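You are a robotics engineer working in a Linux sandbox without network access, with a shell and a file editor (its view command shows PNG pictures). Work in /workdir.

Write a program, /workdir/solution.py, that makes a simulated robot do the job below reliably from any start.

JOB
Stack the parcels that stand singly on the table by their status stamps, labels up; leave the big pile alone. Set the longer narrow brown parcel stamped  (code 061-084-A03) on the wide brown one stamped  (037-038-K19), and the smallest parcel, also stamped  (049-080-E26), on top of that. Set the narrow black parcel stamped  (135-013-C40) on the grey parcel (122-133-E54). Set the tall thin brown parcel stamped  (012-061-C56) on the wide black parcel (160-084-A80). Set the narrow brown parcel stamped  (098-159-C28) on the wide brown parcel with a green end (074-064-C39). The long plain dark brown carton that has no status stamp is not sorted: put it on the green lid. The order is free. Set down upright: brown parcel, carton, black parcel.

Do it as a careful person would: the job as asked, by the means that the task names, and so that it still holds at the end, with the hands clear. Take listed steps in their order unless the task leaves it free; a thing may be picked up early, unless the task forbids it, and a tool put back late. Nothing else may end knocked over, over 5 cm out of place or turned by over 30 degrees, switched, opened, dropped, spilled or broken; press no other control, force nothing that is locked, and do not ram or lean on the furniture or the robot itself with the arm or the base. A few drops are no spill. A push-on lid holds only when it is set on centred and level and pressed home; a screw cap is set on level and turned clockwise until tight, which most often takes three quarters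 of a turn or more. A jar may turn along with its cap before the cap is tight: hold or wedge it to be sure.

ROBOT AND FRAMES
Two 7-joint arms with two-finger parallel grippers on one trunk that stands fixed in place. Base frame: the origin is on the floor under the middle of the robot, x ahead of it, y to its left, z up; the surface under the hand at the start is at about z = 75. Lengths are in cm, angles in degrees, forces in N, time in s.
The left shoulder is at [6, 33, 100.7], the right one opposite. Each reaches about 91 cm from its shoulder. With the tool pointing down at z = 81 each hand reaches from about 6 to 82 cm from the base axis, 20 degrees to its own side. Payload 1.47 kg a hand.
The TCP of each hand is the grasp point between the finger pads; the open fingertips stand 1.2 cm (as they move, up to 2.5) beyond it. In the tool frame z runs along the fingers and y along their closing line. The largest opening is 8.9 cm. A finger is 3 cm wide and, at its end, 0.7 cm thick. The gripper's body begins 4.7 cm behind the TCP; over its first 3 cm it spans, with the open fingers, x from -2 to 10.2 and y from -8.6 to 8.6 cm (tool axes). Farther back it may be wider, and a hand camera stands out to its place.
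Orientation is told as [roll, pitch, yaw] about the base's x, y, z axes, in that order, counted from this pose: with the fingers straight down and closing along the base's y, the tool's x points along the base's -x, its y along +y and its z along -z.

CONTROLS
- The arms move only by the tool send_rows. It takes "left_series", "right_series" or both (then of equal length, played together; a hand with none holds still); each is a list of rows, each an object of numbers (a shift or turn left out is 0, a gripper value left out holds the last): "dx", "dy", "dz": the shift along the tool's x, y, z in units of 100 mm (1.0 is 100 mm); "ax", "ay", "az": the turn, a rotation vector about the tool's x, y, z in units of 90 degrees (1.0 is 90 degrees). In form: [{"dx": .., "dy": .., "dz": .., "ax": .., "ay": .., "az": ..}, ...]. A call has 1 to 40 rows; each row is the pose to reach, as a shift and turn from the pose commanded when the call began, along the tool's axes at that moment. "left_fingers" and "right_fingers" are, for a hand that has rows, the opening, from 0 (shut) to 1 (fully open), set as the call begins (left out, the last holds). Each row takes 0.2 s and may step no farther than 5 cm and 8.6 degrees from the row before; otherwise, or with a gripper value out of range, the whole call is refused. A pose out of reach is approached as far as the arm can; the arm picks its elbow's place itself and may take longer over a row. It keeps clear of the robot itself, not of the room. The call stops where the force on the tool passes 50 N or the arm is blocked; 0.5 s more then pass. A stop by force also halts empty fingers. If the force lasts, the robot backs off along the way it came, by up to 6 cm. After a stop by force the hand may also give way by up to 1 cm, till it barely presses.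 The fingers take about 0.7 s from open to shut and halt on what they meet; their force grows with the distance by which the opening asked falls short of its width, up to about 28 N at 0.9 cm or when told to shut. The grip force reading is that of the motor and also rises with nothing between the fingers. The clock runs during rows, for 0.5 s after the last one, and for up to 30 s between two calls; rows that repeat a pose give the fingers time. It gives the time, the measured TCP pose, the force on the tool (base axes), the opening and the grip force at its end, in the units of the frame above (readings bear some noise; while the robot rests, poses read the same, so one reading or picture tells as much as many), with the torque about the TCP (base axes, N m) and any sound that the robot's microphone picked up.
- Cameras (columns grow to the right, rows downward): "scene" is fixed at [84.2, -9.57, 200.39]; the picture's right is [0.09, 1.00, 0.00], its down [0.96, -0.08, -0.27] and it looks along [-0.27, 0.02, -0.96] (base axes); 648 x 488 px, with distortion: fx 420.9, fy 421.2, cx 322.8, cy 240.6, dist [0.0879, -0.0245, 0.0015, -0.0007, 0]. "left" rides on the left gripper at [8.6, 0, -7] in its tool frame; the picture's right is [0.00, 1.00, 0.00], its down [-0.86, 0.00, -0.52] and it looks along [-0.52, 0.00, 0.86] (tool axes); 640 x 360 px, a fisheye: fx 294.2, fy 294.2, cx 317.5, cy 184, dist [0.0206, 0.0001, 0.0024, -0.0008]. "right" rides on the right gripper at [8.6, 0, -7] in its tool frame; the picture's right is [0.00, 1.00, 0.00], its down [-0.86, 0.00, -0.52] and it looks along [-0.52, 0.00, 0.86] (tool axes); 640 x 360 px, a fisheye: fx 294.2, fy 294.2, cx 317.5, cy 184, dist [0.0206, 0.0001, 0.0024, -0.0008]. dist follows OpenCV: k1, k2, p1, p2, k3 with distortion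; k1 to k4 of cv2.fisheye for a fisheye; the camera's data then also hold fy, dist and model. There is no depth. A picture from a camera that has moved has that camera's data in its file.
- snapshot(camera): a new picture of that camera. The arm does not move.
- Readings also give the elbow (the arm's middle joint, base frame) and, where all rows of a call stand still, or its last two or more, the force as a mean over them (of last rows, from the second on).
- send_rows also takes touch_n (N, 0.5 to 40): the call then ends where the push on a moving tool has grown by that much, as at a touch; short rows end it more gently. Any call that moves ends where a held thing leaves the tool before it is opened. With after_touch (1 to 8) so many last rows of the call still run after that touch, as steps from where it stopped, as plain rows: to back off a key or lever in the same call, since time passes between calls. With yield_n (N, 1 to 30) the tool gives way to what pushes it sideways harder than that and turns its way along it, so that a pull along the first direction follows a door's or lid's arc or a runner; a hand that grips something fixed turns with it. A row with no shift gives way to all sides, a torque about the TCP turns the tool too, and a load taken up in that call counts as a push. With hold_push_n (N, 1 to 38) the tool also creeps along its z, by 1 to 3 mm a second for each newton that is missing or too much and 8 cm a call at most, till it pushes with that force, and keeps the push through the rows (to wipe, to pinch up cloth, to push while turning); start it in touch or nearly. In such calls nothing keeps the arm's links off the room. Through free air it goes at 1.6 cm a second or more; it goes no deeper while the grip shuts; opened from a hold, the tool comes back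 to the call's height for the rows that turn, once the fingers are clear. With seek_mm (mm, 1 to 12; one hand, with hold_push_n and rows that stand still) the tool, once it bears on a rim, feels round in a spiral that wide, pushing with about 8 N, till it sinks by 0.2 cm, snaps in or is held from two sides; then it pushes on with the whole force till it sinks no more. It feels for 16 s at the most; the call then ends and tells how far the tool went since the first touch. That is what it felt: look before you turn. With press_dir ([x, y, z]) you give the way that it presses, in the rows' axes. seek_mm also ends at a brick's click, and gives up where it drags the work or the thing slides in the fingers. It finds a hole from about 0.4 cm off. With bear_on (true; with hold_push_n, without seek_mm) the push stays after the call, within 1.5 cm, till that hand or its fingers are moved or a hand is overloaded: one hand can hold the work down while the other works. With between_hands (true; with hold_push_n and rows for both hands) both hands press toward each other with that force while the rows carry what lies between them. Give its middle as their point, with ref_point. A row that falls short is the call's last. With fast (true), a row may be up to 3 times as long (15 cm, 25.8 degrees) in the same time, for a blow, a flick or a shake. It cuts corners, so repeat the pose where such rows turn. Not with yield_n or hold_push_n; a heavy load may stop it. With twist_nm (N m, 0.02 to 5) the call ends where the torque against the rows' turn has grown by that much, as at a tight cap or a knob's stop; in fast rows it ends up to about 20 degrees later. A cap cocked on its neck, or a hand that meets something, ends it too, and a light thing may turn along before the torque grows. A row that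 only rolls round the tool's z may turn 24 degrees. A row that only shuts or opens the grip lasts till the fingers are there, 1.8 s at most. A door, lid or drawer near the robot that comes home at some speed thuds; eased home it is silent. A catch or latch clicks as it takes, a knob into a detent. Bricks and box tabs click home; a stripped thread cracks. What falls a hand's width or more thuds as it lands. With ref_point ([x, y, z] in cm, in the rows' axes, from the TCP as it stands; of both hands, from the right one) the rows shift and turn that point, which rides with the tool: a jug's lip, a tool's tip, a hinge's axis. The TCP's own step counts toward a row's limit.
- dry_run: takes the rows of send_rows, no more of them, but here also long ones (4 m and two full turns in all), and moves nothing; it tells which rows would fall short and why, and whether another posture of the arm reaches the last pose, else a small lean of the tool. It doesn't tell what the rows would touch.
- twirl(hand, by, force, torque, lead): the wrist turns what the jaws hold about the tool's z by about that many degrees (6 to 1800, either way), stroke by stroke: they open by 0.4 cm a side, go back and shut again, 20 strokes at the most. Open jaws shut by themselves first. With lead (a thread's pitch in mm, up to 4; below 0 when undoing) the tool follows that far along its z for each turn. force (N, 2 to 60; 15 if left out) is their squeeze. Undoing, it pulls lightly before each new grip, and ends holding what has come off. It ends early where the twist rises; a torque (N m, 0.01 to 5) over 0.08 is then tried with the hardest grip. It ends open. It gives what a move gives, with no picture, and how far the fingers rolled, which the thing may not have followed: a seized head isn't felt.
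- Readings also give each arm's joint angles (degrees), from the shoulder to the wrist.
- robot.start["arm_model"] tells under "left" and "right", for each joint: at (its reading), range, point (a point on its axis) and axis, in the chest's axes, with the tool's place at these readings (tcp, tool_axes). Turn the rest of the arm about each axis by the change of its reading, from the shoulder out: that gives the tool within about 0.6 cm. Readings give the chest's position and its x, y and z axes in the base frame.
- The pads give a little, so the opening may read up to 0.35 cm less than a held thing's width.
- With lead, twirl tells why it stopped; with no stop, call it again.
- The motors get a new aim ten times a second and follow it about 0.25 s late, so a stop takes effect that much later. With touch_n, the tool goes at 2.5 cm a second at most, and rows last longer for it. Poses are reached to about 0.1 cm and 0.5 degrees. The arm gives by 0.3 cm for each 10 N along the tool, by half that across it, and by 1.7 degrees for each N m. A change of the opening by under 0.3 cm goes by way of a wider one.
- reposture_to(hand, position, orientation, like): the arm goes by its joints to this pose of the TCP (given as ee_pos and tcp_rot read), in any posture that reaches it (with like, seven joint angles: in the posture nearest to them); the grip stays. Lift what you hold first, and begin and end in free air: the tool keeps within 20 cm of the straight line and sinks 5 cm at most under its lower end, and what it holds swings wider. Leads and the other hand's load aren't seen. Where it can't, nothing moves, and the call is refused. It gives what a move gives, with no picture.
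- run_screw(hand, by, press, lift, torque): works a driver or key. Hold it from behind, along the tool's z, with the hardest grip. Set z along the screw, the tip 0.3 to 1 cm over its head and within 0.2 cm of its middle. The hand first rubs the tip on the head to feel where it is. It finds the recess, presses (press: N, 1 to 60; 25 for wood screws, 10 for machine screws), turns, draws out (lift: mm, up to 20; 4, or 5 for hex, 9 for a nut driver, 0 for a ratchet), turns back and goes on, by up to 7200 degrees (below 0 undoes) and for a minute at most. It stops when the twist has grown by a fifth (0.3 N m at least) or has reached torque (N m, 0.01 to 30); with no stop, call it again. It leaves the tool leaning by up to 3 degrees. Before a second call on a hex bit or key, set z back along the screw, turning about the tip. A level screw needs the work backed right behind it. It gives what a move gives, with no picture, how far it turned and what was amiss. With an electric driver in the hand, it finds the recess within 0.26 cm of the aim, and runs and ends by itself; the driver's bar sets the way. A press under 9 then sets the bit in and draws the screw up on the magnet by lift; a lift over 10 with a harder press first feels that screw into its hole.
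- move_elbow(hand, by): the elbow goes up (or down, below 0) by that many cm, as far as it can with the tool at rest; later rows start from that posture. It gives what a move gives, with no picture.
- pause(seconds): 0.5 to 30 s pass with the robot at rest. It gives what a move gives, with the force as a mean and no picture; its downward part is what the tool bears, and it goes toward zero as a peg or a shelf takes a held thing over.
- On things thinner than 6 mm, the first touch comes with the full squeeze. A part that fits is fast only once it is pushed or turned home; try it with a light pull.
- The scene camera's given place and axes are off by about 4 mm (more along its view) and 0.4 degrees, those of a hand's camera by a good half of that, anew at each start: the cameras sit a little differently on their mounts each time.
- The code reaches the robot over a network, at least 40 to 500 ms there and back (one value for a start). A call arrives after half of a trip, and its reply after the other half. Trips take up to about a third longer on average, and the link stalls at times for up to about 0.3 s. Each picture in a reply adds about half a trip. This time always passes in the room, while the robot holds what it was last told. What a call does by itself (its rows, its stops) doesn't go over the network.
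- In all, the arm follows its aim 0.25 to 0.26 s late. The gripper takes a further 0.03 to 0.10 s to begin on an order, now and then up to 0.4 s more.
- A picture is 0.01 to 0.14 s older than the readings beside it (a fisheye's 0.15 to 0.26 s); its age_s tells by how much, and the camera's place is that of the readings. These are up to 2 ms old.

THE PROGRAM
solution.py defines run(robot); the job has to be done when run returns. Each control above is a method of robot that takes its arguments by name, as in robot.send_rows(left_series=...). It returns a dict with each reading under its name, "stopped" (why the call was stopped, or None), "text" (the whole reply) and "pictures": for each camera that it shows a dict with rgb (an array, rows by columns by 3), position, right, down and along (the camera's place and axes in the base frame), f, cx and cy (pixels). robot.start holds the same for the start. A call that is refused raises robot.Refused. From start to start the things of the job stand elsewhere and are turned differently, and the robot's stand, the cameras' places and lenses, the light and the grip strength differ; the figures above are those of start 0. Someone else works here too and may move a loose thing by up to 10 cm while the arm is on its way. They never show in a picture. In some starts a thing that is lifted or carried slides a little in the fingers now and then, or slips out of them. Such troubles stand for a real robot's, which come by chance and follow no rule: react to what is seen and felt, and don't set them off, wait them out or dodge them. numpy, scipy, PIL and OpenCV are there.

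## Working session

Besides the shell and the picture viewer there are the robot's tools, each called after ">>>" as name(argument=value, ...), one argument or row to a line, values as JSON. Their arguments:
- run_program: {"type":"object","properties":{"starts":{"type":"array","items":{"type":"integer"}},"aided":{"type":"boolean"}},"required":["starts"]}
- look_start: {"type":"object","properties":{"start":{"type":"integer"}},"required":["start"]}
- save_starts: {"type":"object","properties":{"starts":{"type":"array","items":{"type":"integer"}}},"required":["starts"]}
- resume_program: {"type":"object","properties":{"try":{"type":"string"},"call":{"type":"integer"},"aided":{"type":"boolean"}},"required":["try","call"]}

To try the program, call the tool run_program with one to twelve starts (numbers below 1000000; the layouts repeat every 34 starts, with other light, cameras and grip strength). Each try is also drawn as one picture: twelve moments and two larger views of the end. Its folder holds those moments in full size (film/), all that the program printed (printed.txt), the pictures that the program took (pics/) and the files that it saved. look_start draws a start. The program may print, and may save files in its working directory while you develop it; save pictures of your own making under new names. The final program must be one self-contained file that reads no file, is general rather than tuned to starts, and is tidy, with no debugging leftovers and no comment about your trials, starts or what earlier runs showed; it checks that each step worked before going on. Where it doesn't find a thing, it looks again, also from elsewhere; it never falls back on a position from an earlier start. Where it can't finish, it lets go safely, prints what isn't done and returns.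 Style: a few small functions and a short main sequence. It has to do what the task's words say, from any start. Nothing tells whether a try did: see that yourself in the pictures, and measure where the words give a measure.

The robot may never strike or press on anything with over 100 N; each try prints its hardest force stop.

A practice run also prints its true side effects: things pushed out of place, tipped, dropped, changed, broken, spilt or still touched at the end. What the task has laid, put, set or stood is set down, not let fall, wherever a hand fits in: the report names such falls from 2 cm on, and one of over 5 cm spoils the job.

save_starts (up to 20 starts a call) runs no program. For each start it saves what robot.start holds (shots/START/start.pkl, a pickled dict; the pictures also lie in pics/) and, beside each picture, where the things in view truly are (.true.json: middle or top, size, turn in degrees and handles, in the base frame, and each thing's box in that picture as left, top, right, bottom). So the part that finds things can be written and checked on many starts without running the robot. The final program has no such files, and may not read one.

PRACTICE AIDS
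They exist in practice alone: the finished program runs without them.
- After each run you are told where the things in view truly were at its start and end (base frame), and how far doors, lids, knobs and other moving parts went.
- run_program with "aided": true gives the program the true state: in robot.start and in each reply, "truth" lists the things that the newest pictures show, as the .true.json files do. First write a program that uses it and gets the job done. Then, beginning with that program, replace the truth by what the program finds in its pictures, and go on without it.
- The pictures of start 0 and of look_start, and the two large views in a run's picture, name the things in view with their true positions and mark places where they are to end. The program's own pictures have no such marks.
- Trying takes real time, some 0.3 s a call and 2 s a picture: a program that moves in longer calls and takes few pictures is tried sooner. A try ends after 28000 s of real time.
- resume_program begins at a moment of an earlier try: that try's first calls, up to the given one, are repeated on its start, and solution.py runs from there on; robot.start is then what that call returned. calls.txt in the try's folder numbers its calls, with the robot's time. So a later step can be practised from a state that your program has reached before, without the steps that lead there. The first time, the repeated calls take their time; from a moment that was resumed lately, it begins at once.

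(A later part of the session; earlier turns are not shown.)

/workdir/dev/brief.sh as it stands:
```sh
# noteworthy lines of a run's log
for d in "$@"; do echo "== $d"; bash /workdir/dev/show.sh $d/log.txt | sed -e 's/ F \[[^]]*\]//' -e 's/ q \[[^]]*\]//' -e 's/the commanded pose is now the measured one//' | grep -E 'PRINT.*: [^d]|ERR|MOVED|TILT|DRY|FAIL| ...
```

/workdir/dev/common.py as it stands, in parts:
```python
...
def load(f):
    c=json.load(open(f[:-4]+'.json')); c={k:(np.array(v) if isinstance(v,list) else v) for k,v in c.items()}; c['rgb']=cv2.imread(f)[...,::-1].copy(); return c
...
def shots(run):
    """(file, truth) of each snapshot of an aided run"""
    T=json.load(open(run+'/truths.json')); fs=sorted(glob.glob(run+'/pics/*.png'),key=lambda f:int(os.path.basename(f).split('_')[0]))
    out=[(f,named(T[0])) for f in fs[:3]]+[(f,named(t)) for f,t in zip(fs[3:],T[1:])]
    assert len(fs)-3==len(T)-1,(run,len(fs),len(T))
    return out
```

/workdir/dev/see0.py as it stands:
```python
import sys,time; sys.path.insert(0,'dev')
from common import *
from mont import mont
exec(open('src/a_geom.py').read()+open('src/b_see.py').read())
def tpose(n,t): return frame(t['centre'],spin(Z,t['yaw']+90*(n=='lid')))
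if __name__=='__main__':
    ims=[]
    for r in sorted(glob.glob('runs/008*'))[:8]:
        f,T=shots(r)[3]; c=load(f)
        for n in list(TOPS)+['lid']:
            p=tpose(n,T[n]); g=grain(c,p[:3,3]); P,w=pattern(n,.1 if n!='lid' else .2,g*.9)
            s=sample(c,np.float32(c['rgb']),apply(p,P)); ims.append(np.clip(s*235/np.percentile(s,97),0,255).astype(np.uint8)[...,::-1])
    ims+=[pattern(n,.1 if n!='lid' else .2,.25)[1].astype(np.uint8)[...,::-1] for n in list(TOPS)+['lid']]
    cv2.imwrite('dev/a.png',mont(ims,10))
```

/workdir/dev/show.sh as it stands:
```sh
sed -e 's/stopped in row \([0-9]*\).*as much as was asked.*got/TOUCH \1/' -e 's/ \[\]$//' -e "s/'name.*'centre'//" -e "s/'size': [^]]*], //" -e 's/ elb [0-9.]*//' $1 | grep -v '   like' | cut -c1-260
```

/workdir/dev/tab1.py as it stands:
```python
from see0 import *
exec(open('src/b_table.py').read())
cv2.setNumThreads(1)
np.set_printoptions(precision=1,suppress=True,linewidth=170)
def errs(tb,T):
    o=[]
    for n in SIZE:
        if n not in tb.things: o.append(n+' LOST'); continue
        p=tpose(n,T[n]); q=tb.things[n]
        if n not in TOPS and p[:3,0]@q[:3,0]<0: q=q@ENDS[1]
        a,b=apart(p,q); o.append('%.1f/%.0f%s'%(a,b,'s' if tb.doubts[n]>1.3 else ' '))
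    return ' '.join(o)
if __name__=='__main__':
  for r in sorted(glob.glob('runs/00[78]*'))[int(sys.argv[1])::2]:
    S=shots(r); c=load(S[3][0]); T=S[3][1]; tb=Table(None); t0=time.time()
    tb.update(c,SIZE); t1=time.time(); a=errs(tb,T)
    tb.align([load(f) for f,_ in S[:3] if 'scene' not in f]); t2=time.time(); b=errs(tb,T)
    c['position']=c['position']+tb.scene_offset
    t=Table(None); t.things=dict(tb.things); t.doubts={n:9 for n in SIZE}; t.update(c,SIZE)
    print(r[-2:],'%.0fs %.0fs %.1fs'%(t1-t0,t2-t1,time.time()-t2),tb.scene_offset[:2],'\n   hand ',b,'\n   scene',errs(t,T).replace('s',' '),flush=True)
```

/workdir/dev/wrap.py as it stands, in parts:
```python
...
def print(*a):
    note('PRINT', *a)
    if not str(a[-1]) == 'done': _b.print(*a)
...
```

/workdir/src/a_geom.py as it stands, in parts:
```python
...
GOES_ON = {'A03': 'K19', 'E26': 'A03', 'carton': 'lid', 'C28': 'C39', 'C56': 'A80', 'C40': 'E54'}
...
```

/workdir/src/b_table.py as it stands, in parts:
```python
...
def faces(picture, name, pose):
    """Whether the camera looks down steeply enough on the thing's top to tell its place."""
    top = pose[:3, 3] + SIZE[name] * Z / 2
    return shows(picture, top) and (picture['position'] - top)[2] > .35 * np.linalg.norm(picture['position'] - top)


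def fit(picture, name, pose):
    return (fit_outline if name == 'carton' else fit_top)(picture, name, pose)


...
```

>>> run_program(
  starts=[53,68,69,70,71,72,73,74,75,76,77,78],
  aided=true,
)

```text
start 53: the program ran to its end; ended at 318 s after 146 calls; force stops 0; side effects: none; picture: runs/011_start53/film.png
truly, at the start (base frame, cm): parcel middle [49.8, -9.4, 78.7], turned 108.0 degrees; parcel middle [86.0, 5.2, 79.0], turned 172.0 degrees; parcel middle [36.8, 16.8, 79.0], turned 30.0 degrees; small carton middle [27.1, -32.3, 78.7], turned 103.0 degrees; storage bin lid middle [89.7, -25.3, 75.8], turned -12.0 degrees; parcel middle [32.8, -14.0, 79.5], turned 174.0 degrees; parcel middle [56.8, -30.6, 79.8], turned 147.0 degrees; parcel middle [37.0, 3.6, 82.2], turned 0.0 degrees; parcel middle [60.2, 12.8, 80.0], turned -114.0 degrees; parcel middle [38.8, 40.8, 78.7], turned -129.0 degrees; parcel middle [61.0, 33.1, 79.4], turned 161.0 degrees
truly, at the end (base frame, cm): parcel middle [85.7, 5.4, 86.7], turned 172.0 degrees; parcel middle [86.0, 5.2, 79.0], turned 172.0 degrees; parcel middle [86.4, 5.1, 94.5], turned 171.0 degrees; small carton middle [90.6, -25.4, 80.4], turned 15.0 degrees; storage bin lid middle [89.7, -25.3, 75.8], turned -12.0 degrees; parcel middle [57.0, -30.9, 89.2], turned 146.0 degrees; parcel middle [56.8, -30.6, 79.8], turned 147.0 degrees; parcel middle [60.6, 13.0, 92.2], turned 65.0 degrees; parcel middle [60.2, 12.8, 80.0], turned -114.0 degrees; parcel middle [61.5, 32.9, 87.6], turned 161.0 degrees; parcel middle [61.0, 33.1, 79.4], turned 161.0 degrees
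A03: it is not where it was

start 68: the program ran to its end; ended at 261 s after 119 calls; force stops 0; side effects: none; picture: runs/011_start68/film.png
truly, at the start (base frame, cm): parcel middle [48.6, -14.7, 78.7], turned -170.0 degrees; parcel middle [80.0, -1.5, 79.0], turned -120.0 degrees; parcel middle [35.9, 11.3, 79.0], turned -114.0 degrees; small carton middle [28.3, -36.4, 78.7], turned 17.0 degrees; storage bin lid middle [79.6, -32.7, 75.8], turned 85.0 degrees; parcel middle [29.2, -22.0, 79.5], turned 0.0 degrees; parcel middle [50.4, -44.6, 79.8], turned -133.0 degrees; parcel middle [29.5, -7.8, 82.2], turned -58.0 degrees; parcel middle [52.2, 1.0, 80.0], turned 0.0 degrees; parcel middle [32.2, 34.9, 78.7], turned 80.0 degrees; parcel middle [54.3, 29.6, 79.4], turned 25.0 degrees
truly, at the end (base frame, cm): parcel middle [79.3, -1.7, 86.7], turned -147.0 degrees; parcel middle [80.0, -1.5, 79.0], turned -120.0 degrees; parcel middle [78.3, -2.3, 94.5], turned -147.0 degrees; small carton middle [79.0, -32.7, 80.4], turned 174.0 degrees; storage bin lid middle [79.6, -32.7, 75.8], turned 85.0 degrees; parcel middle [49.6, -44.8, 89.2], turned 46.0 degrees; parcel middle [50.4, -44.6, 79.8], turned -133.0 degrees; parcel middle [51.2, 0.8, 92.2], turned -1.0 degrees; parcel middle [52.2, 1.0, 80.0], turned 0.0 degrees; parcel middle [54.0, 29.2, 87.6], turned 25.0 degrees; parcel middle [54.3, 29.6, 79.4], turned 25.0 degrees

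start 69: the program ran to its end; ended at 267 s after 118 calls; force stops 0; side effects: none; picture: runs/011_start69/film.png
truly, at the start (base frame, cm): parcel middle [55.1, -19.8, 78.7], turned 51.0 degrees; parcel middle [79.0, -3.1, 79.0], turned -90.0 degrees; parcel middle [41.6, 12.0, 79.0], turned 32.0 degrees; small carton middle [35.2, -47.5, 78.7], turned 102.0 degrees; storage bin lid middle [96.1, -46.5, 75.8], turned -42.0 degrees; parcel middle [36.6, -21.6, 79.5], turned 171.0 degrees; parcel middle [53.9, -48.4, 79.8], turned -159.0 degrees; parcel middle [30.0, -5.4, 82.2], turned 32.0 degrees; parcel middle [60.0, -0.1, 80.0], turned 0.0 degrees; parcel middle [27.7, 22.9, 78.7], turned 93.0 degrees; parcel middle [62.3, 16.7, 79.4], turned 167.0 degrees
truly, at the end (base frame, cm): parcel middle [78.4, -3.2, 86.7], turned 52.0 degrees; parcel middle [79.0, -3.1, 79.0], turned -90.0 degrees; parcel middle [77.7, -3.3, 94.5], turned 52.0 degrees; small carton middle [92.5, -45.7, 80.4], turned -9.0 degrees; storage bin lid middle [96.1, -46.5, 75.8], turned -42.0 degrees; parcel middle [53.3, -48.4, 89.2], turned -160.0 degrees; parcel middle [53.9, -48.4, 79.8], turned -159.0 degrees; parcel middle [59.5, -0.3, 92.2], turned 0.0 degrees; parcel middle [60.0, -0.1, 80.0], turned 0.0 degrees; parcel middle [62.0, 16.5, 87.6], turned -12.0 degrees; parcel middle [62.3, 16.7, 79.4], turned 167.0 degrees; parcel middle [60.1, 62.2, 114.4], turned -97.0 degrees

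start 70: the program ran to its end; ended at 247 s after 120 calls; force stops 0; side effects: none; picture: runs/011_start70/film.png
truly, at the start (base frame, cm): parcel middle [48.3, -13.0, 78.7], turned 0.0 degrees; parcel middle [76.2, 2.5, 79.0], turned 71.0 degrees; parcel middle [26.5, 15.3, 79.0], turned -169.0 degrees; small carton middle [40.0, -46.1, 78.7], turned -162.0 degrees; storage bin lid middle [78.0, -28.9, 75.8], turned 81.0 degrees; parcel middle [30.9, -23.7, 79.5], turned 114.0 degrees; parcel middle [49.2, -26.0, 79.8], turned 179.0 degrees; parcel middle [28.3, -3.4, 82.2], turned 59.0 degrees; parcel middle [57.8, 8.3, 80.0], turned -88.0 degrees; parcel middle [34.7, 31.6, 78.7], turned -123.0 degrees; parcel middle [53.3, 30.0, 79.4], turned -116.0 degrees
truly, at the end (base frame, cm): parcel middle [75.9, 2.0, 86.7], turned 46.0 degrees; parcel middle [76.2, 2.5, 79.0], turned 71.0 degrees; parcel middle [75.4, 1.9, 94.5], turned -133.0 degrees; small carton middle [77.4, -29.1, 80.4], turned 171.0 degrees; storage bin lid middle [78.0, -28.9, 75.8], turned 81.0 degrees; parcel middle [48.7, -26.3, 89.2], turned 179.0 degrees; parcel middle [49.2, -26.0, 79.8], turned 179.0 degrees; parcel middle [57.4, 8.4, 92.2], turned 91.0 degrees; parcel middle [57.8, 8.3, 80.0], turned -88.0 degrees; parcel middle [53.1, 29.4, 87.6], turned -116.0 degrees; parcel middle [53.3, 30.0, 79.4], turned -116.0 degrees

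start 71: the program ran to its end; ended at 249 s after 119 calls; force stops 0; side effects: none; picture: runs/011_start71/film.png
truly, at the start (base frame, cm): parcel middle [55.4, -14.3, 78.7], turned -46.0 degrees; parcel middle [83.9, -0.3, 79.0], turned -158.0 degrees; parcel middle [37.3, 12.5, 79.0], turned 134.0 degrees; small carton middle [30.6, -41.1, 78.7], turned -113.0 degrees; storage bin lid middle [91.4, -34.7, 75.8], turned 13.0 degrees; parcel middle [30.3, -19.9, 79.5], turned -172.0 degrees; parcel middle [58.5, -44.0, 79.8], turned 125.0 degrees; parcel middle [36.4, -4.2, 82.2], turned 9.0 degrees; parcel middle [61.3, 5.2, 80.0], turned -165.0 degrees; parcel middle [38.6, 35.7, 78.7], turned 33.0 degrees; parcel middle [60.0, 22.0, 79.4], turned 0.0 degrees
truly, at the end (base frame, cm): parcel middle [83.1, -0.3, 86.7], turned 22.0 degrees; parcel middle [83.9, -0.3, 79.0], turned -158.0 degrees; parcel middle [82.1, -0.3, 94.5], turned -158.0 degrees; small carton middle [90.7, -34.6, 80.4], turned -2.0 degrees; storage bin lid middle [91.4, -34.7, 75.8], turned 13.0 degrees; parcel middle [58.0, -43.5, 89.2], turned 124.0 degrees; parcel middle [58.5, -44.0, 79.8], turned 125.0 degrees; parcel middle [61.2, 5.2, 92.2], turned 14.0 degrees; parcel middle [61.3, 5.2, 80.0], turned -165.0 degrees; parcel middle [59.5, 22.0, 87.6], turned 1.0 degrees; parcel middle [60.0, 22.0, 79.4], turned 0.0 degrees

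start 72: the program ran to its end; ended at 363 s after 154 calls; force stops 1, the hardest at 50 N; side effects: none; picture: runs/011_start72/film.png
truly, at the start (base frame, cm): parcel middle [49.3, -18.0, 78.7], turned 0.0 degrees; parcel middle [77.9, -4.0, 79.0], turned 173.0 degrees; parcel middle [31.4, 15.5, 79.0], turned -139.0 degrees; small carton middle [31.2, -55.3, 78.7], turned -175.0 degrees; storage bin lid middle [79.3, -43.4, 75.8], turned -84.0 degrees; parcel middle [30.1, -24.8, 79.5], turned 58.0 degrees; parcel middle [49.3, -33.7, 79.8], turned 82.0 degrees; parcel middle [28.2, -6.2, 82.2], turned 169.0 degrees; parcel middle [51.4, 2.5, 80.0], turned -108.0 degrees; parcel middle [33.0, 33.0, 78.7], turned 4.0 degrees; parcel middle [52.3, 22.0, 79.4], turned 0.0 degrees
truly, at the end (base frame, cm): parcel middle [77.3, -4.2, 86.7], turned 173.0 degrees; parcel middle [77.9, -4.0, 79.0], turned 173.0 degrees; parcel middle [77.3, -4.3, 94.5], turned 173.0 degrees; small carton middle [79.7, -43.5, 80.4], turned -173.0 degrees; storage bin lid middle [79.3, -43.4, 75.8], turned -84.0 degrees; parcel middle [49.3, -33.9, 89.2], turned 83.0 degrees; parcel middle [49.3, -33.7, 79.8], turned 82.0 degrees; parcel middle [51.4, 2.3, 92.2], turned -108.0 degrees; parcel middle [51.4, 2.5, 80.0], turned -108.0 degrees; parcel middle [52.2, 22.3, 87.6], turned 1.0 degrees; parcel middle [52.3, 22.0, 79.4], turned 0.0 degrees; parcel middle [60.1, 67.2, 114.4], turned -97.0 degrees
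A03: the way is out of reach
carton: it slipped
C40: it is not where it was

start 73: the program ran to its end; ended at 416 s after 185 calls; force stops 0; side effects: none; picture: runs/011_start73/film.png
truly, at the start (base frame, cm): parcel middle [64.8, -3.0, 78.7], turned 0.0 degrees; parcel middle [88.7, 14.1, 79.0], turned 150.0 degrees; parcel middle [36.4, 24.8, 79.0], turned -11.0 degrees; small carton middle [39.9, -36.6, 78.7], turned -18.0 degrees; storage bin lid middle [92.2, -21.0, 75.8], turned -6.0 degrees; parcel middle [38.7, -5.6, 79.5], turned 148.0 degrees; parcel middle [64.5, -18.0, 79.8], turned 137.0 degrees; parcel middle [48.5, 10.1, 82.2], turned -22.0 degrees; parcel middle [67.8, 16.0, 80.0], turned 0.0 degrees; parcel middle [43.9, 38.0, 78.7], turned -91.0 degrees; parcel middle [67.3, 31.7, 79.4], turned -11.0 degrees
truly, at the end (base frame, cm): parcel middle [89.4, 13.8, 86.7], turned -30.0 degrees; parcel middle [88.7, 14.1, 79.0], turned 150.0 degrees; parcel middle [89.8, 13.6, 94.5], turned -30.0 degrees; small carton middle [89.5, -21.7, 80.4], turned 8.0 degrees; storage bin lid middle [92.2, -21.0, 75.8], turned -6.0 degrees; parcel middle [64.7, -18.0, 89.2], turned 137.0 degrees; parcel middle [64.5, -18.0, 79.8], turned 137.0 degrees; parcel middle [68.0, 15.9, 92.2], turned 0.0 degrees; parcel middle [67.8, 16.0, 80.0], turned 0.0 degrees; parcel middle [67.8, 31.7, 87.6], turned 169.0 degrees; parcel middle [67.3, 31.7, 79.4], turned -11.0 degrees
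E26: it is not where it was

start 74: the program ran to its end; ended at 333 s after 146 calls; force stops 0; side effects: none; picture: runs/011_start74/film.png
truly, at the start (base frame, cm): parcel middle [47.6, -13.0, 78.7], turned 0.0 degrees; parcel middle [75.7, 6.2, 79.0], turned 125.0 degrees; parcel middle [29.4, 16.4, 79.0], turned -11.0 degrees; small carton middle [43.3, -46.2, 78.7], turned 162.0 degrees; storage bin lid middle [87.6, -33.7, 75.8], turned 174.0 degrees; parcel middle [31.9, -25.0, 79.5], turned 90.0 degrees; parcel middle [47.6, -33.0, 79.8], turned 0.0 degrees; parcel middle [25.9, 1.4, 82.2], turned -68.0 degrees; parcel middle [49.3, 9.0, 80.0], turned 129.0 degrees; parcel middle [29.7, 29.8, 78.7], turned -27.0 degrees; parcel middle [50.6, 27.0, 79.4], turned 0.0 degrees
truly, at the end (base frame, cm): parcel middle [75.2, 6.1, 86.7], turned -54.0 degrees; parcel middle [75.7, 6.2, 79.0], turned 125.0 degrees; parcel middle [74.6, 5.9, 94.5], turned 126.0 degrees; small carton middle [86.7, -33.3, 80.4], turned 180.0 degrees; storage bin lid middle [87.6, -33.7, 75.8], turned 174.0 degrees; parcel middle [47.4, -32.8, 89.2], turned 0.0 degrees; parcel middle [47.6, -33.0, 79.8], turned 0.0 degrees; parcel middle [49.0, 8.8, 92.2], turned -51.0 degrees; parcel middle [49.3, 9.0, 80.0], turned 129.0 degrees; parcel middle [50.3, 26.6, 87.6], turned -180.0 degrees; parcel middle [50.6, 27.0, 79.4], turned 0.0 degrees
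carton: it is not where it was

start 75: the program ran to its end; ended at 253 s after 119 calls; force stops 0; side effects: none; picture: runs/011_start75/film.png
truly, at the start (base frame, cm): parcel middle [54.1, -20.3, 78.7], turned 82.0 degrees; parcel middle [79.3, -1.9, 79.0], turned -92.0 degrees; parcel middle [35.3, 5.2, 79.0], turned 99.0 degrees; small carton middle [41.5, -43.1, 78.7], turned -94.0 degrees; storage bin lid middle [85.6, -36.2, 75.8], turned -96.0 degrees; parcel middle [42.0, -23.8, 79.5], turned -72.0 degrees; parcel middle [55.4, -42.9, 79.8], turned 111.0 degrees; parcel middle [28.7, -12.3, 82.2], turned 78.0 degrees; parcel middle [59.0, -0.2, 80.0], turned -36.0 degrees; parcel middle [33.3, 29.5, 78.7], turned -143.0 degrees; parcel middle [57.8, 25.7, 79.4], turned 77.0 degrees
truly, at the end (base frame, cm): parcel middle [79.4, -1.7, 86.7], turned 145.0 degrees; parcel middle [79.3, -1.9, 79.0], turned -92.0 degrees; parcel middle [79.3, -1.5, 94.5], turned 145.0 degrees; small carton middle [85.6, -36.2, 80.4], turned 174.0 degrees; storage bin lid middle [85.6, -36.2, 75.8], turned -96.0 degrees; parcel middle [55.4, -42.9, 89.2], turned -70.0 degrees; parcel middle [55.4, -42.9, 79.8], turned 111.0 degrees; parcel middle [58.9, -0.2, 92.2], turned 143.0 degrees; parcel middle [59.0, -0.2, 80.0], turned -36.0 degrees; parcel middle [57.6, 25.7, 87.6], turned -103.0 degrees; parcel middle [57.8, 25.7, 79.4], turned 77.0 degrees

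start 76: the program ran to its end; ended at 303 s after 137 calls; force stops 0; side effects: none; picture: runs/011_start76/film.png
truly, at the start (base frame, cm): parcel middle [53.4, -18.0, 78.7], turned 0.0 degrees; parcel middle [77.2, -4.2, 79.0], turned 125.0 degrees; parcel middle [40.1, 18.1, 79.0], turned -6.0 degrees; small carton middle [37.3, -47.2, 78.7], turned -116.0 degrees; storage bin lid middle [89.1, -44.0, 75.8], turned 69.0 degrees; parcel middle [37.9, -25.0, 79.5], turned 78.0 degrees; parcel middle [54.3, -32.9, 79.8], turned -70.0 degrees; parcel middle [34.9, -6.5, 82.2], turned 61.0 degrees; parcel middle [58.1, 1.4, 80.0], turned -75.0 degrees; parcel middle [38.4, 30.1, 78.7], turned -164.0 degrees; parcel middle [68.3, 25.2, 79.4], turned -72.0 degrees
truly, at the end (base frame, cm): parcel middle [77.2, -4.0, 86.7], turned -54.0 degrees; parcel middle [77.2, -4.2, 79.0], turned 125.0 degrees; parcel middle [76.9, -3.8, 94.5], turned -54.0 degrees; small carton middle [86.1, -43.5, 80.4], turned 160.0 degrees; storage bin lid middle [89.1, -44.0, 75.8], turned 69.0 degrees; parcel middle [54.0, -32.6, 89.2], turned -70.0 degrees; parcel middle [54.3, -32.9, 79.8], turned -70.0 degrees; parcel middle [57.7, 1.7, 92.2], turned 106.0 degrees; parcel middle [58.1, 1.4, 80.0], turned -75.0 degrees; parcel middle [68.1, 25.8, 87.6], turned 109.0 degrees; parcel middle [68.3, 25.2, 79.4], turned -72.0 degrees

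start 77: the program ran to its end; ended at 292 s after 137 calls; force stops 0; side effects: none; picture: runs/011_start77/film.png
truly, at the start (base frame, cm): parcel middle [57.0, -25.7, 78.7], turned 0.0 degrees; parcel middle [87.0, -10.5, 79.0], turned -11.0 degrees; parcel middle [42.8, 1.5, 79.0], turned 19.0 degrees; small carton middle [35.9, -56.2, 78.7], turned 71.0 degrees; storage bin lid middle [97.3, -57.1, 75.8], turned -70.0 degrees; parcel middle [37.9, -35.0, 79.5], turned -74.0 degrees; parcel middle [54.6, -41.4, 79.8], turned 56.0 degrees; parcel middle [33.9, -19.4, 82.2], turned 14.0 degrees; parcel middle [65.6, -4.7, 80.0], turned -156.0 degrees; parcel middle [38.1, 18.2, 78.7], turned 109.0 degrees; parcel middle [63.0, 12.1, 79.4], turned 171.0 degrees
truly, at the end (base frame, cm): parcel middle [86.7, -10.7, 86.7], turned -5.0 degrees; parcel middle [87.0, -10.5, 79.0], turned -11.0 degrees; parcel middle [86.5, -10.8, 94.5], turned -4.0 degrees; small carton middle [91.5, -55.7, 80.4], turned -15.0 degrees; storage bin lid middle [97.3, -57.1, 75.8], turned -70.0 degrees; parcel middle [54.5, -41.6, 89.2], turned 55.0 degrees; parcel middle [54.6, -41.4, 79.8], turned 56.0 degrees; parcel middle [65.3, -4.7, 92.2], turned 24.0 degrees; parcel middle [65.6, -4.7, 80.0], turned -156.0 degrees; parcel middle [62.9, 11.9, 87.6], turned 171.0 degrees; parcel middle [63.0, 12.1, 79.4], turned 171.0 degrees; parcel middle [60.9, 53.9, 105.4], turned -86.0 degrees

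start 78: the program ran to its end; ended at 321 s after 154 calls; force stops 0; side effects: none; picture: runs/011_start78/film.png
truly, at the start (base frame, cm): parcel middle [54.0, -2.0, 78.7], turned 13.0 degrees; parcel middle [81.9, 7.9, 79.0], turned -140.0 degrees; parcel middle [33.6, 19.0, 79.0], turned -154.0 degrees; small carton middle [41.7, -26.2, 78.7], turned -87.0 degrees; storage bin lid middle [85.7, -28.3, 75.8], turned 108.0 degrees; parcel middle [32.9, -12.0, 79.5], turned 0.0 degrees; parcel middle [53.7, -19.4, 79.8], turned -95.0 degrees; parcel middle [34.9, 3.2, 82.2], turned -68.0 degrees; parcel middle [55.9, 11.0, 80.0], turned 0.0 degrees; parcel middle [35.7, 38.7, 78.7], turned -73.0 degrees; parcel middle [63.5, 26.7, 79.4], turned 83.0 degrees
truly, at the end (base frame, cm): parcel middle [81.6, 7.8, 86.7], turned 2.0 degrees; parcel middle [81.9, 7.9, 79.0], turned -140.0 degrees; parcel middle [81.3, 7.9, 94.5], turned 2.0 degrees; small carton middle [85.3, -28.6, 80.4], turned -162.0 degrees; storage bin lid middle [85.7, -28.3, 75.8], turned 108.0 degrees; parcel middle [53.5, -19.6, 89.2], turned 85.0 degrees; parcel middle [53.7, -19.4, 79.8], turned -95.0 degrees; parcel middle [55.3, 10.8, 92.2], turned 0.0 degrees; parcel middle [55.9, 11.0, 80.0], turned 0.0 degrees; parcel middle [63.4, 26.4, 87.6], turned 84.0 degrees; parcel middle [63.5, 26.7, 79.4], turned 83.0 degrees
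A03: it slipped
A03: the hand did not get over it
```

```bash
cd /workdir; bash dev/brief.sh runs/011_* | grep -v 'look scene [12][0-9]\.'; bash dev/show.sh runs/011_start72/log.txt | sed -n 1,40p | cut -c1-330; grep -B12 -A12 "did not get over" runs/011_start78/log.txt | cut -c1-220
```

```text
== runs/011_start53
  look left 0.2s A03:85(MOVED 5.2)/1.2
PRINT A03: it is not where it was
== runs/011_start68
== runs/011_start69
== runs/011_start70
== runs/011_start71
SWINGFAIL t60 r [79.97, -1.86, 111.92] err 83.79 94.4 gap 8.85 
== runs/011_start72
DRY right hand would fall short: row 15 (row 15: the arm is stretched; short by 1.7 cm and 235.0 degrees; another posture of the arm reaches the last pose)
PRINT A03: the way is out of reach
follow t173 r [40.96, -53.58, 85.17] err 17.63 0.4 gap 0.0 stopped in row 7 (right hand): the force on the tool passed its limit at 50 N (the readings are from after the stop); the commanded pose is n
PRINT carton: it slipped
  look right 0.4s C40:77(MOVED 9.2)/0.4
PRINT C40: it is not where it was
== runs/011_start73
  look right 0.4s E26:83(MOVED 6.9)/0.3
PRINT E26: it is not where it was
== runs/011_start74
  look scene 0.9s A03:95(MOVED 1.9)/0.3 A80:95(MOVED 1.9)/0.5 C28:93(MOVED 1.9)/0.5 C39:90(MOVED 1.9)/0.5 C40:89(MOVED 1.9)/0.2 C56:91(MOVED 1.9)/0.3 E26:91(MOVED 1.9)/0.4 E54:91(MOVED 1.9)/0.4 K19:93
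  look right 0.4s carton:72(MOVED 7.5)/0.2
PRINT carton: it is not where it was
== runs/011_start75
  look scene 0.6s A03:96(MOVED 1.7)/0.2 A80:91(MOVED 1.7)/0.2 C28:92(MOVED 1.7)/0.3 C39:90(MOVED 1.7)/0.3 C40:87(MOVED 1.7)/0.1 C56:94(MOVED 1.7)/0.2 E26:95(MOVED 1.7)/0.1 E54:93(MOVED 1.7)/0.2 K19:93
== runs/011_start76
== runs/011_start77
== runs/011_start78
follow t42 l [52.9, -2.08, 91.05] err 5.65 0.5 gap 0.0 stopped in row 8 (left hand): the held thing left the tool; 
PRINT A03: it slipped
SWINGFAIL t51 l [17.39, 57.5, 115.71] err 69.09 57.4 gap 8.88 
PRINT A03: the hand did not get over it
follow t2 l [38.6, 6.33, 111.99] err 0.10 0.0 F [0.5, 0.5, 0.3] gap 8.88 q [35, -10, 4, 103, 1, 87, -141] 
swing t5 l [17.37, 57.49, 115.72] err 0.05 0.1 F [0.4, -1.6, 0.4] gap 8.88 q [-66, -36, 1, 118, 0, 99, -1] 
swing t9 r [17.38, -57.49, 115.74] err 0.05 0.2 F [0.2, -0.2, -0.8] gap 8.87 q [-66, -37, 1, 118, 0, 99, -1] 
  look scene 15.3s A03:95/1.3!ERR A80:94/1.4!ERR C28:92/1.6!ERR C39:87/1.4!ERR C40:87/1.5!ERR C56:90/1.4!ERR E26:88/1.5!ERR E54:91/1.3 K19:88/1.0 carton:69/1.7!ERR lid:97/1.1
  look scene 1.1s A03:95/0.1 A80:94/0.2 C28:92/0.3 C39:86/0.3 C40:87/0.2 C56:90/0.1 E26:88/0.2 E54:91/0.2 K19:88/0.4 carton:68/0.7 lid:97/0.3
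PLAN A03 K19 right cost 5.9 lean 24 [1.5 0.  2.4] from [ 49.4 -18.   78.8] to [78.3 -3.9 86.8]
swing t32 r [50.86, -17.93, 112.02] err 0.04 0.2 F [0.9, 0.0, -0.2] gap 8.87 q [-11, 30, 44, 57, -9, 122, -151] 
follow t34 r [50.91, -18.15, 92.23] err 0.19 0.2 F [0.4, 0.1, 0.0] gap 8.87 q [-19, 28, 42, 94, -9, 87, -155] 
  look right 0.0s A03:95/0.4
follow t36 r [50.83, -17.51, 85.89] err 0.13 0.2 F [-0.1, -0.1, 1.2] gap 8.87 q [-18, 32, 40, 99, -12, 79, -153] 
  look right 0.1s A03:92/0.4
follow t40 r [50.81, -17.53, 81.09] err 0.13 0.2 F [0.2, 0.0, -0.5] gap 8.87 q [-16, 36, 39, 101, -14, 73, -152] 
fingers t42 r [50.81, -17.51, 81.16] err 0.00 0.0 F [-1.1, -0.3, 0.3] gap 7.19 q [-16, 36, 39, 101, -14, 73, -152] 
  look scene 1.7s A80:94/0.2 C28:92/0.3 C39:87/0.3 C40:63/0.4 C56:91/0.1 E26:88/0.2 E54:75/0.2 K19:88/0.4 carton:68/0.7 lid:94/0.3
DRY right hand would fall short: row 15 (row 15: the arm is stretched; short by 1.7 cm and 235.0 degrees; another posture of the arm reaches the last pose)
PRINT A03: the way is out of reach
fingers t47 r [50.83, -17.51, 81.16] err 0.00 0.0 F [-0.2, -0.9, 0.7] gap 8.85 q [-16, 36, 39, 101, -14, 73, -152] 
follow t51 r [50.83, -17.6, 112.16] err 0.18 0.1 F [0.1, -0.4, -0.2] gap 8.85 q [-10, 30, 43, 56, -9, 122, -151] 
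swing t55 r [17.35, -57.47, 115.66] err 0.07 0.2 F [0.2, -0.2, 0.0] gap 8.85 q [-67, -37, 1, 118, 1, 99, -1] 
  look scene 3.0s A03:94/0.1 A80:94/0.2 C28:92/0.3 C39:87/0.3 C40:87/0.2 C56:91/0.1 E26:88/0.2 E54:91/0.2 K19:88/0.4 carton:69/0.7 lid:97/0.3
PLAN A03 K19 right cost 5.4 lean -22 [1.5 0.  2.4] from [ 49.2 -17.5  78.8] to [77.4 -4.3 86.8]
swing t61 r [50.74, -17.33, 111.97] err 0.14 0.1 F [-0.1, 1.3, 0.3] gap 8.85 q [10, 22, 8, 61, 4, 118, 19] 
follow t64 r [50.81, -17.54, 92.12] err 0.14 0.1 F [-0.3, 0.3, -0.1] gap 8.85 q [10, 21, 8, 96, 3, 84, 16] 
  look right 0.0s A03:93/0.2
follow t66 r [50.84, -17.69, 86.02] err 0.07 0.3 F [0.4, -0.3, -0.4] gap 8.85 q [10, 24, 8, 101, 3, 76, 15] 
  look right 0.1s A03:81/0.2
follow t70 r [50.62, -17.62, 81.27] err 0.21 0.2 F [0.8, -0.3, 0.8] gap 8.85 q [10, 28, 7, 104, 3, 69, 15] 
fingers t72 r [50.63, -17.6, 81.3] err 0.00 0.0 F [-0.6, 0.2, 1.6] gap 7.25 q [10, 28, 8, 104, 3, 69, 14] 
  look scene 1.0s A80:95/0.2 C28:92/0.3 C39:87/0.3 C40:-- C56:91/0.1 E26:88/0.2 E54:90/0.2 K19:88/0.4 carton:68/0.7 lid:94/0.3
follow t77 r [50.76, -17.4, 96.49] err 0.24 0.2 F [0.9, -1.4, -2.6] gap 7.25 q [10, 19, 8, 92, 4, 91, 16] 
follow t84 r [59.58, -16.16, 94.4] err 0.15 0.3 F [0.9, 0.1, -2.5] gap 7.25 q [1, 11, 22, 113, -30, 47, -110] 
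  look scene 0.0s K19:88/0.4
follow t89 r [75.81, -4.05, 94.71] err 0.11 0.3 F [-0.4, -0.1, -2.3] gap 7.19 q [15, 50, 21, 56, -32, 60, -135] 
follow t96 r [75.88, -4.02, 90.0] err 3.30 0.4 F [0.5, 0.6, -1.0] gap 7.19 q [14, 51, 20, 61, -34, 54, -133] TOUCH 7
fingers t98 r [75.83, -4.03, 89.94] err 0.00 0.0 F [0.3, 0.2, -0.8] gap 8.86 q [14, 51, 20, 60, -33, 55, -133] 
follow t102 r [70.99, -6.38, 111.8] err 0.27 0.1 F [-0.3, 0.0, -0.3] gap 8.86 q [16, 39, 23, 46, -28, 80, -141] 
swing t106 r [17.41, -57.47, 115.68] err 0.02 0.1 F [-0.2, -1.2, 0.4] gap 8.86 q [-66, -37, 1, 118, 0, 99, -1] 
  look scene 0.9s A03:91/0.2 A80:94/0.2 C28:92/0.3 C39:87/0.3 C40:87/0.2 C56:91/0.1 E26:88/0.2 E54:91/0.2 carton:69/0.7 lid:97/0.3
PLAN E26 A03 right cost 1.5 lean 24 [1.5 0.  1.2] from [31.3 15.7 79. ] to [77.5 -4.3 94.5]
swing t111 r [30.11, 14.75, 111.96] err 0.11 0.1 F [-0.3, -0.3, 0.1] gap 8.86 q [60, -6, 6, 107, -11, 58, 29] 
  look left 0.0s A03:81/0.4
follow t37 l [52.78, -2.0, 81.21] err 0.04 0.1 F [-0.6, -0.5, -0.4] gap 8.86 q [69, 29, -29, 117, -38, 23, 91]  []
fingers t39 l [52.68, -2.01, 81.3] err 0.00 0.0 F [-0.1, -1.1, 1.8] gap 7.18 q [69, 29, -29, 117, -38, 23, 92]  []
  look scene 1.1s A80:96/0.3 C28:92/0.2 C39:88/0.3 C40:77/0.3 C56:-- E26:93/0.1 E54:89/0.3 K19:93/0.1 carton:77/0.3 lid:98/0.4
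follow t42 l [52.9, -2.08, 91.05] err 5.65 0.5 F [0.6, -0.4, 2.0] gap 0.0 q [69, 17, -27, 115, -35, 35, 83] stopped in row 8 (left hand): the held thing left the tool; the commanded pose is now the measured one []
PRINT A03: it slipped
fingers t44 l [52.82, -2.02, 90.71] err 0.00 0.0 F [-0.2, 0.0, -0.5] gap 8.88 q [68, 17, -27, 115, -34, 35, 83]  []
follow t47 l [52.68, -1.99, 112.07] err 0.16 0.1 F [-0.8, -0.6, 0.5] gap 8.88 q [68, 7, -23, 94, -28, 65, 67]  []
swing t51 l [17.39, 57.5, 115.71] err 0.04 0.3 F [-0.3, 0.1, 0.4] gap 8.88 q [-67, -37, 1, 118, 1, 99, -1]  []
  look scene 2.0s A03:95/0.2 A80:97/0.3 C28:92/0.2 C39:87/0.3 C40:92/0.3 C56:88/0.2 E26:91/0.1 E54:91/0.3 K19:93/0.1 carton:83/0.4 lid:98/0.4
PLAN A03 K19 left cost 10.0 lean 24 [-1.5  0.   2.4] from [53.5 -1.8 78.8] to [80.8  8.2 86.8]
SWINGFAIL t51 l [17.39, 57.5, 115.71] err 69.09 57.4 F [-0.3, 0.1, 0.4] gap 8.88 q [-67, -37, 1, 118, 1, 99, -1]  []
PRINT A03: the hand did not get over it
swing t54 l [17.41, 57.51, 115.7] err 0.04 0.2 F [0.1, -0.6, -0.1] gap 8.88 q [-65, -36, 0, 118, 0, 99, 0]  []
  look scene 2.0s A03:95/0.2 A80:97/0.3 C28:92/0.2 C39:87/0.3 C40:93/0.3 C56:88/0.2 E26:91/0.1 E54:91/0.3 K19:93/0.1 carton:84/0.4 lid:98/0.4
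PLAN A03 None left cost 12.5 lean 12 [-3.   0.   2.4] from [53.5 -1.8 78.8] to [70.  -5.  78.8]
swing t60 l [50.61, -2.49, 111.99] err 0.03 0.3 F [0.6, -0.4, -0.8] gap 8.88 q [52, 14, -12, 77, -7, 82, 54]  []
follow t62 l [50.69, -2.44, 92.27] err 0.11 0.3 F [-0.5, -0.6, -0.3] gap 8.88 q [55, 17, -15, 106, -7, 50, 58]  []
  look left 0.1s A03:90/0.2
follow t64 l [50.79, -2.23, 85.93] err 0.10 0.2 F [-0.4, 0.3, -0.2] gap 8.88 q [54, 22, -14, 110, -7, 41, 59]  []
  look left 0.3s A03:78/0.3
follow t67 l [50.95, -2.29, 81.24] err 0.08 0.5 F [1.2, -1.2, 0.0] gap 8.88 q [53, 27, -13, 111, -6, 36, 59]  []
fingers t69 l [50.98, -2.28, 81.33] err 0.00 0.0 F [-0.7, 0.2, 2.6] gap 7.2 q [53, 27, -13, 111, -6, 36, 59]  []
  look scene 1.3s A80:96/0.3 C28:92/0.2 C39:88/0.3 C40:88/0.3 C56:-- E26:93/0.1 E54:90/0.3 K19:93/0.1 carton:79/0.3 lid:98/0.4
follow t73 l [50.9, -2.22, 96.71] err 0.03 0.3 F [0.4, 0.9, -1.4] gap 7.2 q [53, 14, -13, 102, -7, 57, 58]  []
```

```bash
cd /workdir; grep -B14 -A10 "passed its limit" runs/011_start72/log.txt | cut -c1-420; grep -B3 -A4 SWINGFAIL runs/011_start71/log.txt | cut -c1-200; ls runs/011_start72/film; grep -n "" runs/011_start72/calls.txt | sed -n 62,80p
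```

```text
fingers t144 r [76.06, -4.09, 95.76] err 0.00 0.0 F [-0.6, 0.7, 0.2] gap 8.89 q [33, 47, -14, 58, -3, 55, 33]  []
follow t147 r [72.05, -6.02, 112.05] err 0.10 0.1 F [-0.4, 0.7, 0.3] gap 8.89 q [32, 40, -13, 44, -3, 76, 30]  []
swing t150 r [17.36, -57.45, 115.71] err 0.06 0.2 F [-0.6, 0.2, -0.2] gap 8.89 q [-67, -37, 1, 118, 0, 99, -1]  []
  look scene 0.9s A80:94/0.2 C28:92/0.3 C39:87/0.3 C40:87/0.2 C56:91/0.1 E26:83/0.4 E54:91/0.1 carton:69/0.7 lid:97/0.3
PLAN carton lid right cost 1.3 lean 12 [0.  0.  0.4] from [ 30.9 -55.9  78.8] to [ 79.5 -43.5  80.4]
swing t154 r [30.88, -55.9, 112.0] err 0.03 0.1 F [0.2, -0.1, -0.1] gap 8.89 q [-47, -33, -2, 124, 9, 81, -53]  []
follow t157 r [31.04, -56.2, 90.12] err 0.32 0.0 F [-0.2, 0.0, 0.5] gap 8.89 q [-45, -26, -3, 155, 12, 43, -60]  []
  look right 0.4s carton:75/0.8
follow t159 r [31.23, -55.56, 86.08] err 0.50 0.2 F [-0.1, 0.0, 0.7] gap 8.89 q [-43, -21, -2, 159, 14, 34, -59]  []
  look right 0.5s carton:69/0.6
follow t164 r [31.75, -55.81, 78.99] err 0.22 0.3 F [0.9, 0.4, -0.2] gap 8.89 q [-37, -5, -5, 160, 26, 18, -70]  []
fingers t166 r [31.8, -55.85, 79.14] err 0.00 0.0 F [-0.8, 0.2, 5.3] gap 7.07 q [-37, -6, -6, 160, 26, 19, -70]  []
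  look scene 0.7s A80:94/0.2 C28:92/0.3 C39:87/0.3 C40:86/0.2 C56:91/0.1 E26:83/0.4 E54:91/0.1 lid:97/0.3
follow t171 r [31.65, -55.54, 84.33] err 0.31 0.3 F [0.3, -0.3, -1.8] gap 7.02 q [-44, -17, 0, 160, 17, 30, -61]  []
follow t173 r [40.96, -53.58, 85.17] err 17.63 0.4 F [0.2, 0.3, -0.8] gap 0.0 q [-38, -7, 6, 149, 16, 29, -49] stopped in row 7 (right hand): the force on the tool passed its limit at 50 N (the readings are from after the stop); the commanded pose is now the measured one []
PRINT carton: it slipped
fingers t175 r [40.89, -53.65, 85.08] err 0.00 0.0 F [-0.1, -0.2, -0.4] gap 8.88 q [-38, -7, 6, 149, 16, 29, -49]  []
follow t178 r [40.92, -53.68, 111.86] err 0.15 0.0 F [0.4, 0.0, 0.1] gap 8.88 q [-41, -22, 5, 116, 10, 76, -41]  []
swing t180 r [17.35, -57.53, 115.68] err 0.09 0.3 F [1.5, 0.4, -1.2] gap 8.88 q [-66, -36, 0, 118, 1, 99, -1]  []
  look scene 4.7s A80:94/0.2 C28:92/0.3 C39:87/0.3 C40:87/0.2 C56:91/0.1 E26:83/0.4 E54:91/0.1 carton:70/0.5 lid:97/0.3
PLAN carton lid right cost 0.4 lean 12 [0.  0.  0.4] from [ 35.3 -56.   78.8] to [ 79.5 -43.5  80.4]
swing t188 r [35.33, -56.04, 111.97] err 0.08 0.4 F [0.1, 0.7, 0.8] gap 8.88 q [-42, -27, -1, 120, 8, 79, -46]  []
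follow t191 r [35.2, -56.1, 90.17] err 0.11 0.4 F [-1.6, -0.1, 0.4] gap 8.88 q [-41, -20, -1, 151, 12, 41, -53]  []
  look right 0.1s carton:83/0.7
follow t193 r [35.66, -56.01, 85.95] err 0.11 0.4 F [0.2, 0.6, -0.2] gap 8.88 q [-39, -14, -1, 154, 14, 31, -53]  []
follow t55 r [83.44, -0.2, 88.74] err 2.44 0.1 F [0.6, 0.4, 0.3] gap 7.18 q [12, 63, 20, 53, -30, 28, 16] stopped in row 10 (right hand): the force on the tool changed by as much as was asked; the com
fingers t57 r [83.44, -0.21, 88.74] err 0.00 0.0 F [0.5, 0.1, -0.5] gap 8.85 q [12, 63, 21, 53, -30, 28, 15]  []
follow t60 r [79.97, -1.86, 111.92] err 0.18 0.5 F [-0.2, 0.1, -0.1] gap 8.85 q [12, 47, 25, 44, -23, 52, 8]  []
SWINGFAIL t60 r [79.97, -1.86, 111.92] err 83.79 94.4 F [-0.2, 0.1, -0.1] gap 8.85 q [12, 47, 25, 44, -23, 52, 8]  []
swing t62 r [28.1, -48.49, 115.69] err 0.02 0.2 F [-1.1, -0.1, -0.1] gap 8.85 q [-34, -37, -1, 118, -1, 99, 1]  []
  look scene 1.1s A03:94/0.7 A80:94/0.4 C28:84/0.7 C39:88/0.6 C40:93/0.3 C56:92/0.4 E26:90/0.4 E54:91/0.4 carton:65/0.2 lid:97/0.5
PLAN E26 A03 right cost 3.6 lean 33 [1.5 0.  1.8] from [37.  12.3 79. ] to [82.5 -0.1 94.5]
swing t67 r [35.97, 13.36, 112.07] err 0.08 0.1 F [0.0, -0.2, -0.4] gap 8.85 q [84, 29, -21, 58, -21, 105, 106]  []
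00_0s.png
01_32s.png
02_61s.png
03_84s.png
04_106s.png
05_140s.png
06_167s.png
07_219s.png
08_249s.png
09_285s.png
10_349s.png
11_363s.png
62:62 164.2 s send_rows
63:63 166.3 s send_rows
64:64 166.6 s snapshot
65:65 168.5 s dry_run
66:66 170.6 s send_rows
67:67 172.7 s send_rows
68:68 175.0 s send_rows
69:69 178.4 s send_rows
70:70 180.3 s reposture_to
71:71 180.6 s snapshot
72:72 188.0 s reposture_to
73:73 190.7 s send_rows
74:74 191.1 s snapshot
75:75 193.0 s send_rows
76:76 193.4 s snapshot
77:77 198.1 s send_rows
78:78 200.0 s send_rows
79:79 200.3 s snapshot
80:80 201.9 s dry_run
```

View /workdir/runs/011_start72/film.png

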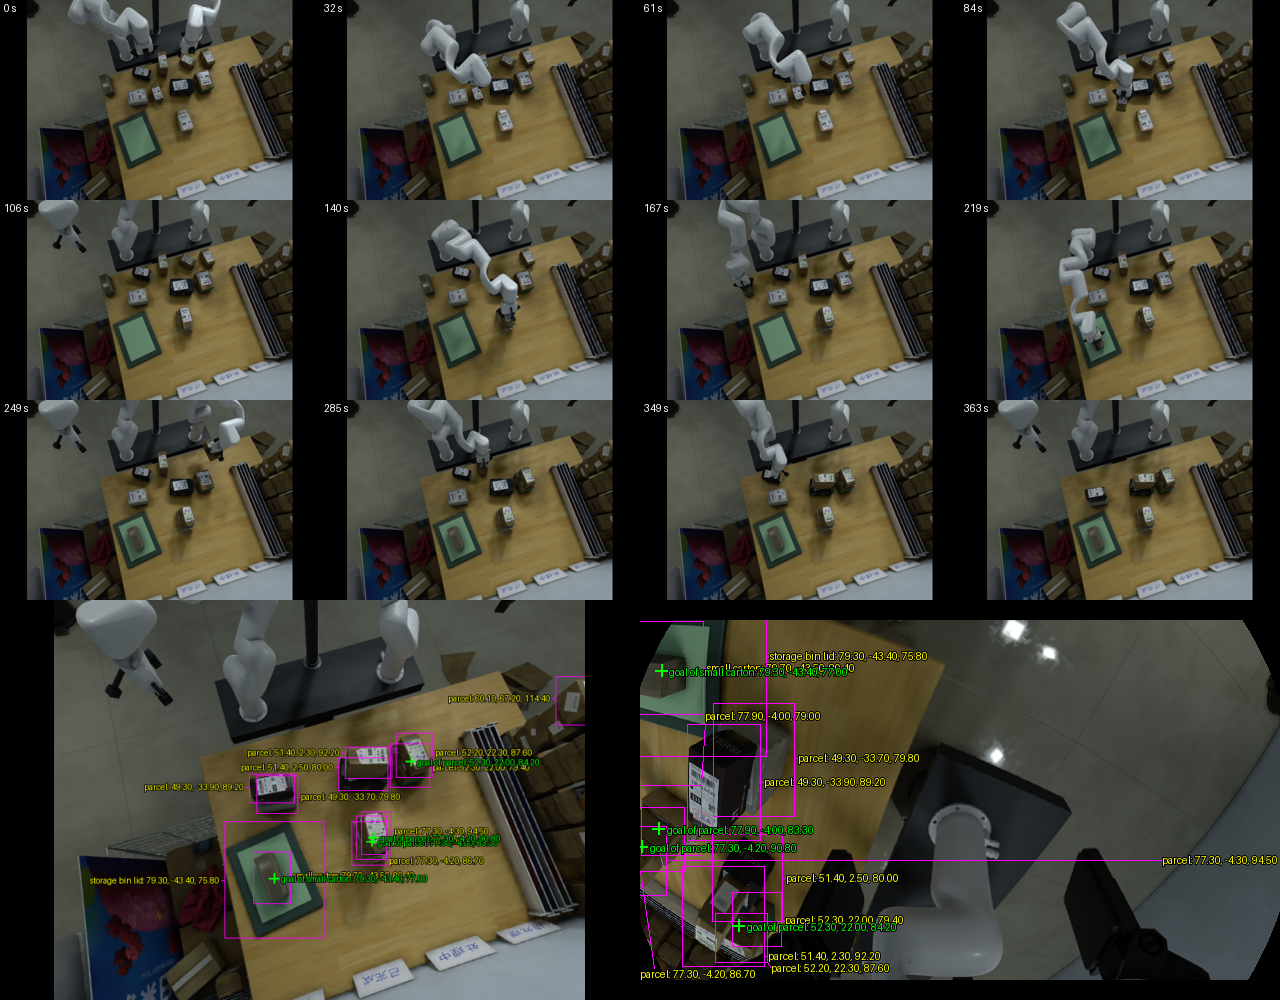

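```bash
cd /workdir; cat > dev/bias.py <<'EOF'
from tab1 import *
import re
np.set_printoptions(precision=2,suppress=True,linewidth=170)
def fits(c,T,minvis=0):
    o={}
    for n,t in T.items():
        p=tpose(n,t)
        if not faces(c,n,p): continue
        l,q=fit(c,n,p)
        if l>(.6 if n=='carton' else .75): o[n]=(q-p)[:2,3]
    return o
for r in sorted(glob.glob('runs/01[01]*'))[int(sys.argv[1])::2]:
    S=shots(r); T=S[3][1]
    sc=fits(load(S[3][0]),T); out=[]
    for f,_ in S[:3]:
        if 'scene' in f: continue
        h=fits(load(f),T); out.append(np.median(list(h.values()),0))
    close={'left':[],'right':[]}
    for f,t in S[4:]:
        if 'scene' in f: continue
        c=load(f)
        n=min((n for n in t if n in GOES_ON),key=lambda n:np.linalg.norm(np.array(t[n]['centre'])-c['position']))
        e=fits(c,{n:t[n]})
        if e: close['left' if 'left' in f else 'right'].append(e[n])
    E=np.array(list(sc.values()))
    print(r[-2:],'scene',np.median(E,0),'spread',abs(E-np.median(E,0)).max(0),'start L,R',*out,'close L,R',*[np.mean(v,0) if v else '-' for v in close.values()],flush=True)
EOF
export OMP_NUM_THREADS=1; (python dev/bias.py 0 > /tmp/o0 2>&1 & python dev/bias.py 1 > /tmp/o1 2>&1; wait); cat /tmp/o0 /tmp/o1 | sort
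```

```text
46 scene [-0.29  0.25] spread [0.53 0.53] start L,R [-0.16  0.14] [-0.1   0.29] close L,R [-0.09  0.11] [0.05 0.19]
48 scene [ 0.21 -0.22] spread [0.51 0.19] start L,R [ 0.01 -0.12] [-0.21 -0.02] close L,R [-0.05  0.03] [0.23 0.17]
49 scene [0.68 1.03] spread [0.53 0.54] start L,R [-0.18 -0.01] [ 0.07 -0.1 ] close L,R [ 0.16 -0.03] [-0.07 -0.11]
50 scene [-0.29  0.69] spread [0.26 0.19] start L,R [-0.27  0.06] [-0.08 -0.28] close L,R [0.12 0.1 ] [0.24 0.15]
51 scene [-0.62  0.64] spread [0.27 0.16] start L,R [-0.02 -0.04] [-0.31 -0.08] close L,R [-0.35 -0.12] [0.06 0.2 ]
52 scene [-0.01 -0.26] spread [0.22 0.32] start L,R [ 0.07 -0.16] [-0.11  0.08] close L,R [-0.11 -0.05] [-0.02  0.04]
53 scene [0.09 0.46] spread [0.36 0.31] start L,R [ 0.31 -0.15] [0.15 0.04] close L,R [-0.19  0.08] [ 0.17 -0.19]
68 scene [-0.06 -0.07] spread [0.49 0.34] start L,R [-0.49  0.2 ] [-0.14 -0.33] close L,R [ 0.08 -0.23] [0.09 0.18]
69 scene [-0.99  0.69] spread [0.27 0.37] start L,R [-0.28 -0.1 ] [-0.18  0.24] close L,R - [0.06 0.05]
70 scene [ 0.02 -0.86] spread [0.32 0.16] start L,R [-0.32 -0.16] [-0.08 -0.12] close L,R [0.14 0.08] [0.14 0.03]
71 scene [-0.51 -0.94] spread [0.29 0.5 ] start L,R [-0.08 -0.33] [-0.38  0.07] close L,R [-0.25  0.16] [ 0.2  -0.09]
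72 scene [-1.34  0.28] spread [0.4 0.3] start L,R [ 0.08 -0.11] [-0.14  0.29] close L,R [-0.08  0.01] [ 0.23 -0.17]
73 scene [ 0.29 -1.14] spread [0.24 0.18] start L,R [0.63 0.21] [ 0.04 -0.28] close L,R [-0.12 -0.01] [ 0.14 -0.07]
74 scene [0.6  1.47] spread [0.62 0.69] start L,R [-0.25 -0.15] [-0.14  0.14] close L,R [0.11 0.01] [-0.1  -0.06]
75 scene [ 0.8  -1.39] spread [0.15 0.19] start L,R [-0.1  -0.35] [-0.07  0.18] close L,R [0.07 0.09] [0.05 0.05]
76 scene [ 0.49 -0.29] spread [0.31 0.42] start L,R [-0.17  0.1 ] [-0.52 -0.02] close L,R [-0.05  0.02] [0.   0.34]
77 scene [0.72 0.26] spread [0.17 0.24] start L,R [ 0.01 -0.13] [-0.08  0.07] close L,R [ 0.39 -0.02] [ 0.15 -0.04]
78 scene [ 0.12 -1.42] spread [0.17 0.28] start L,R [-0.57  0.04] [ 0.04 -0.02] close L,R [0.13 0.04] [-0.1   0.17]
```

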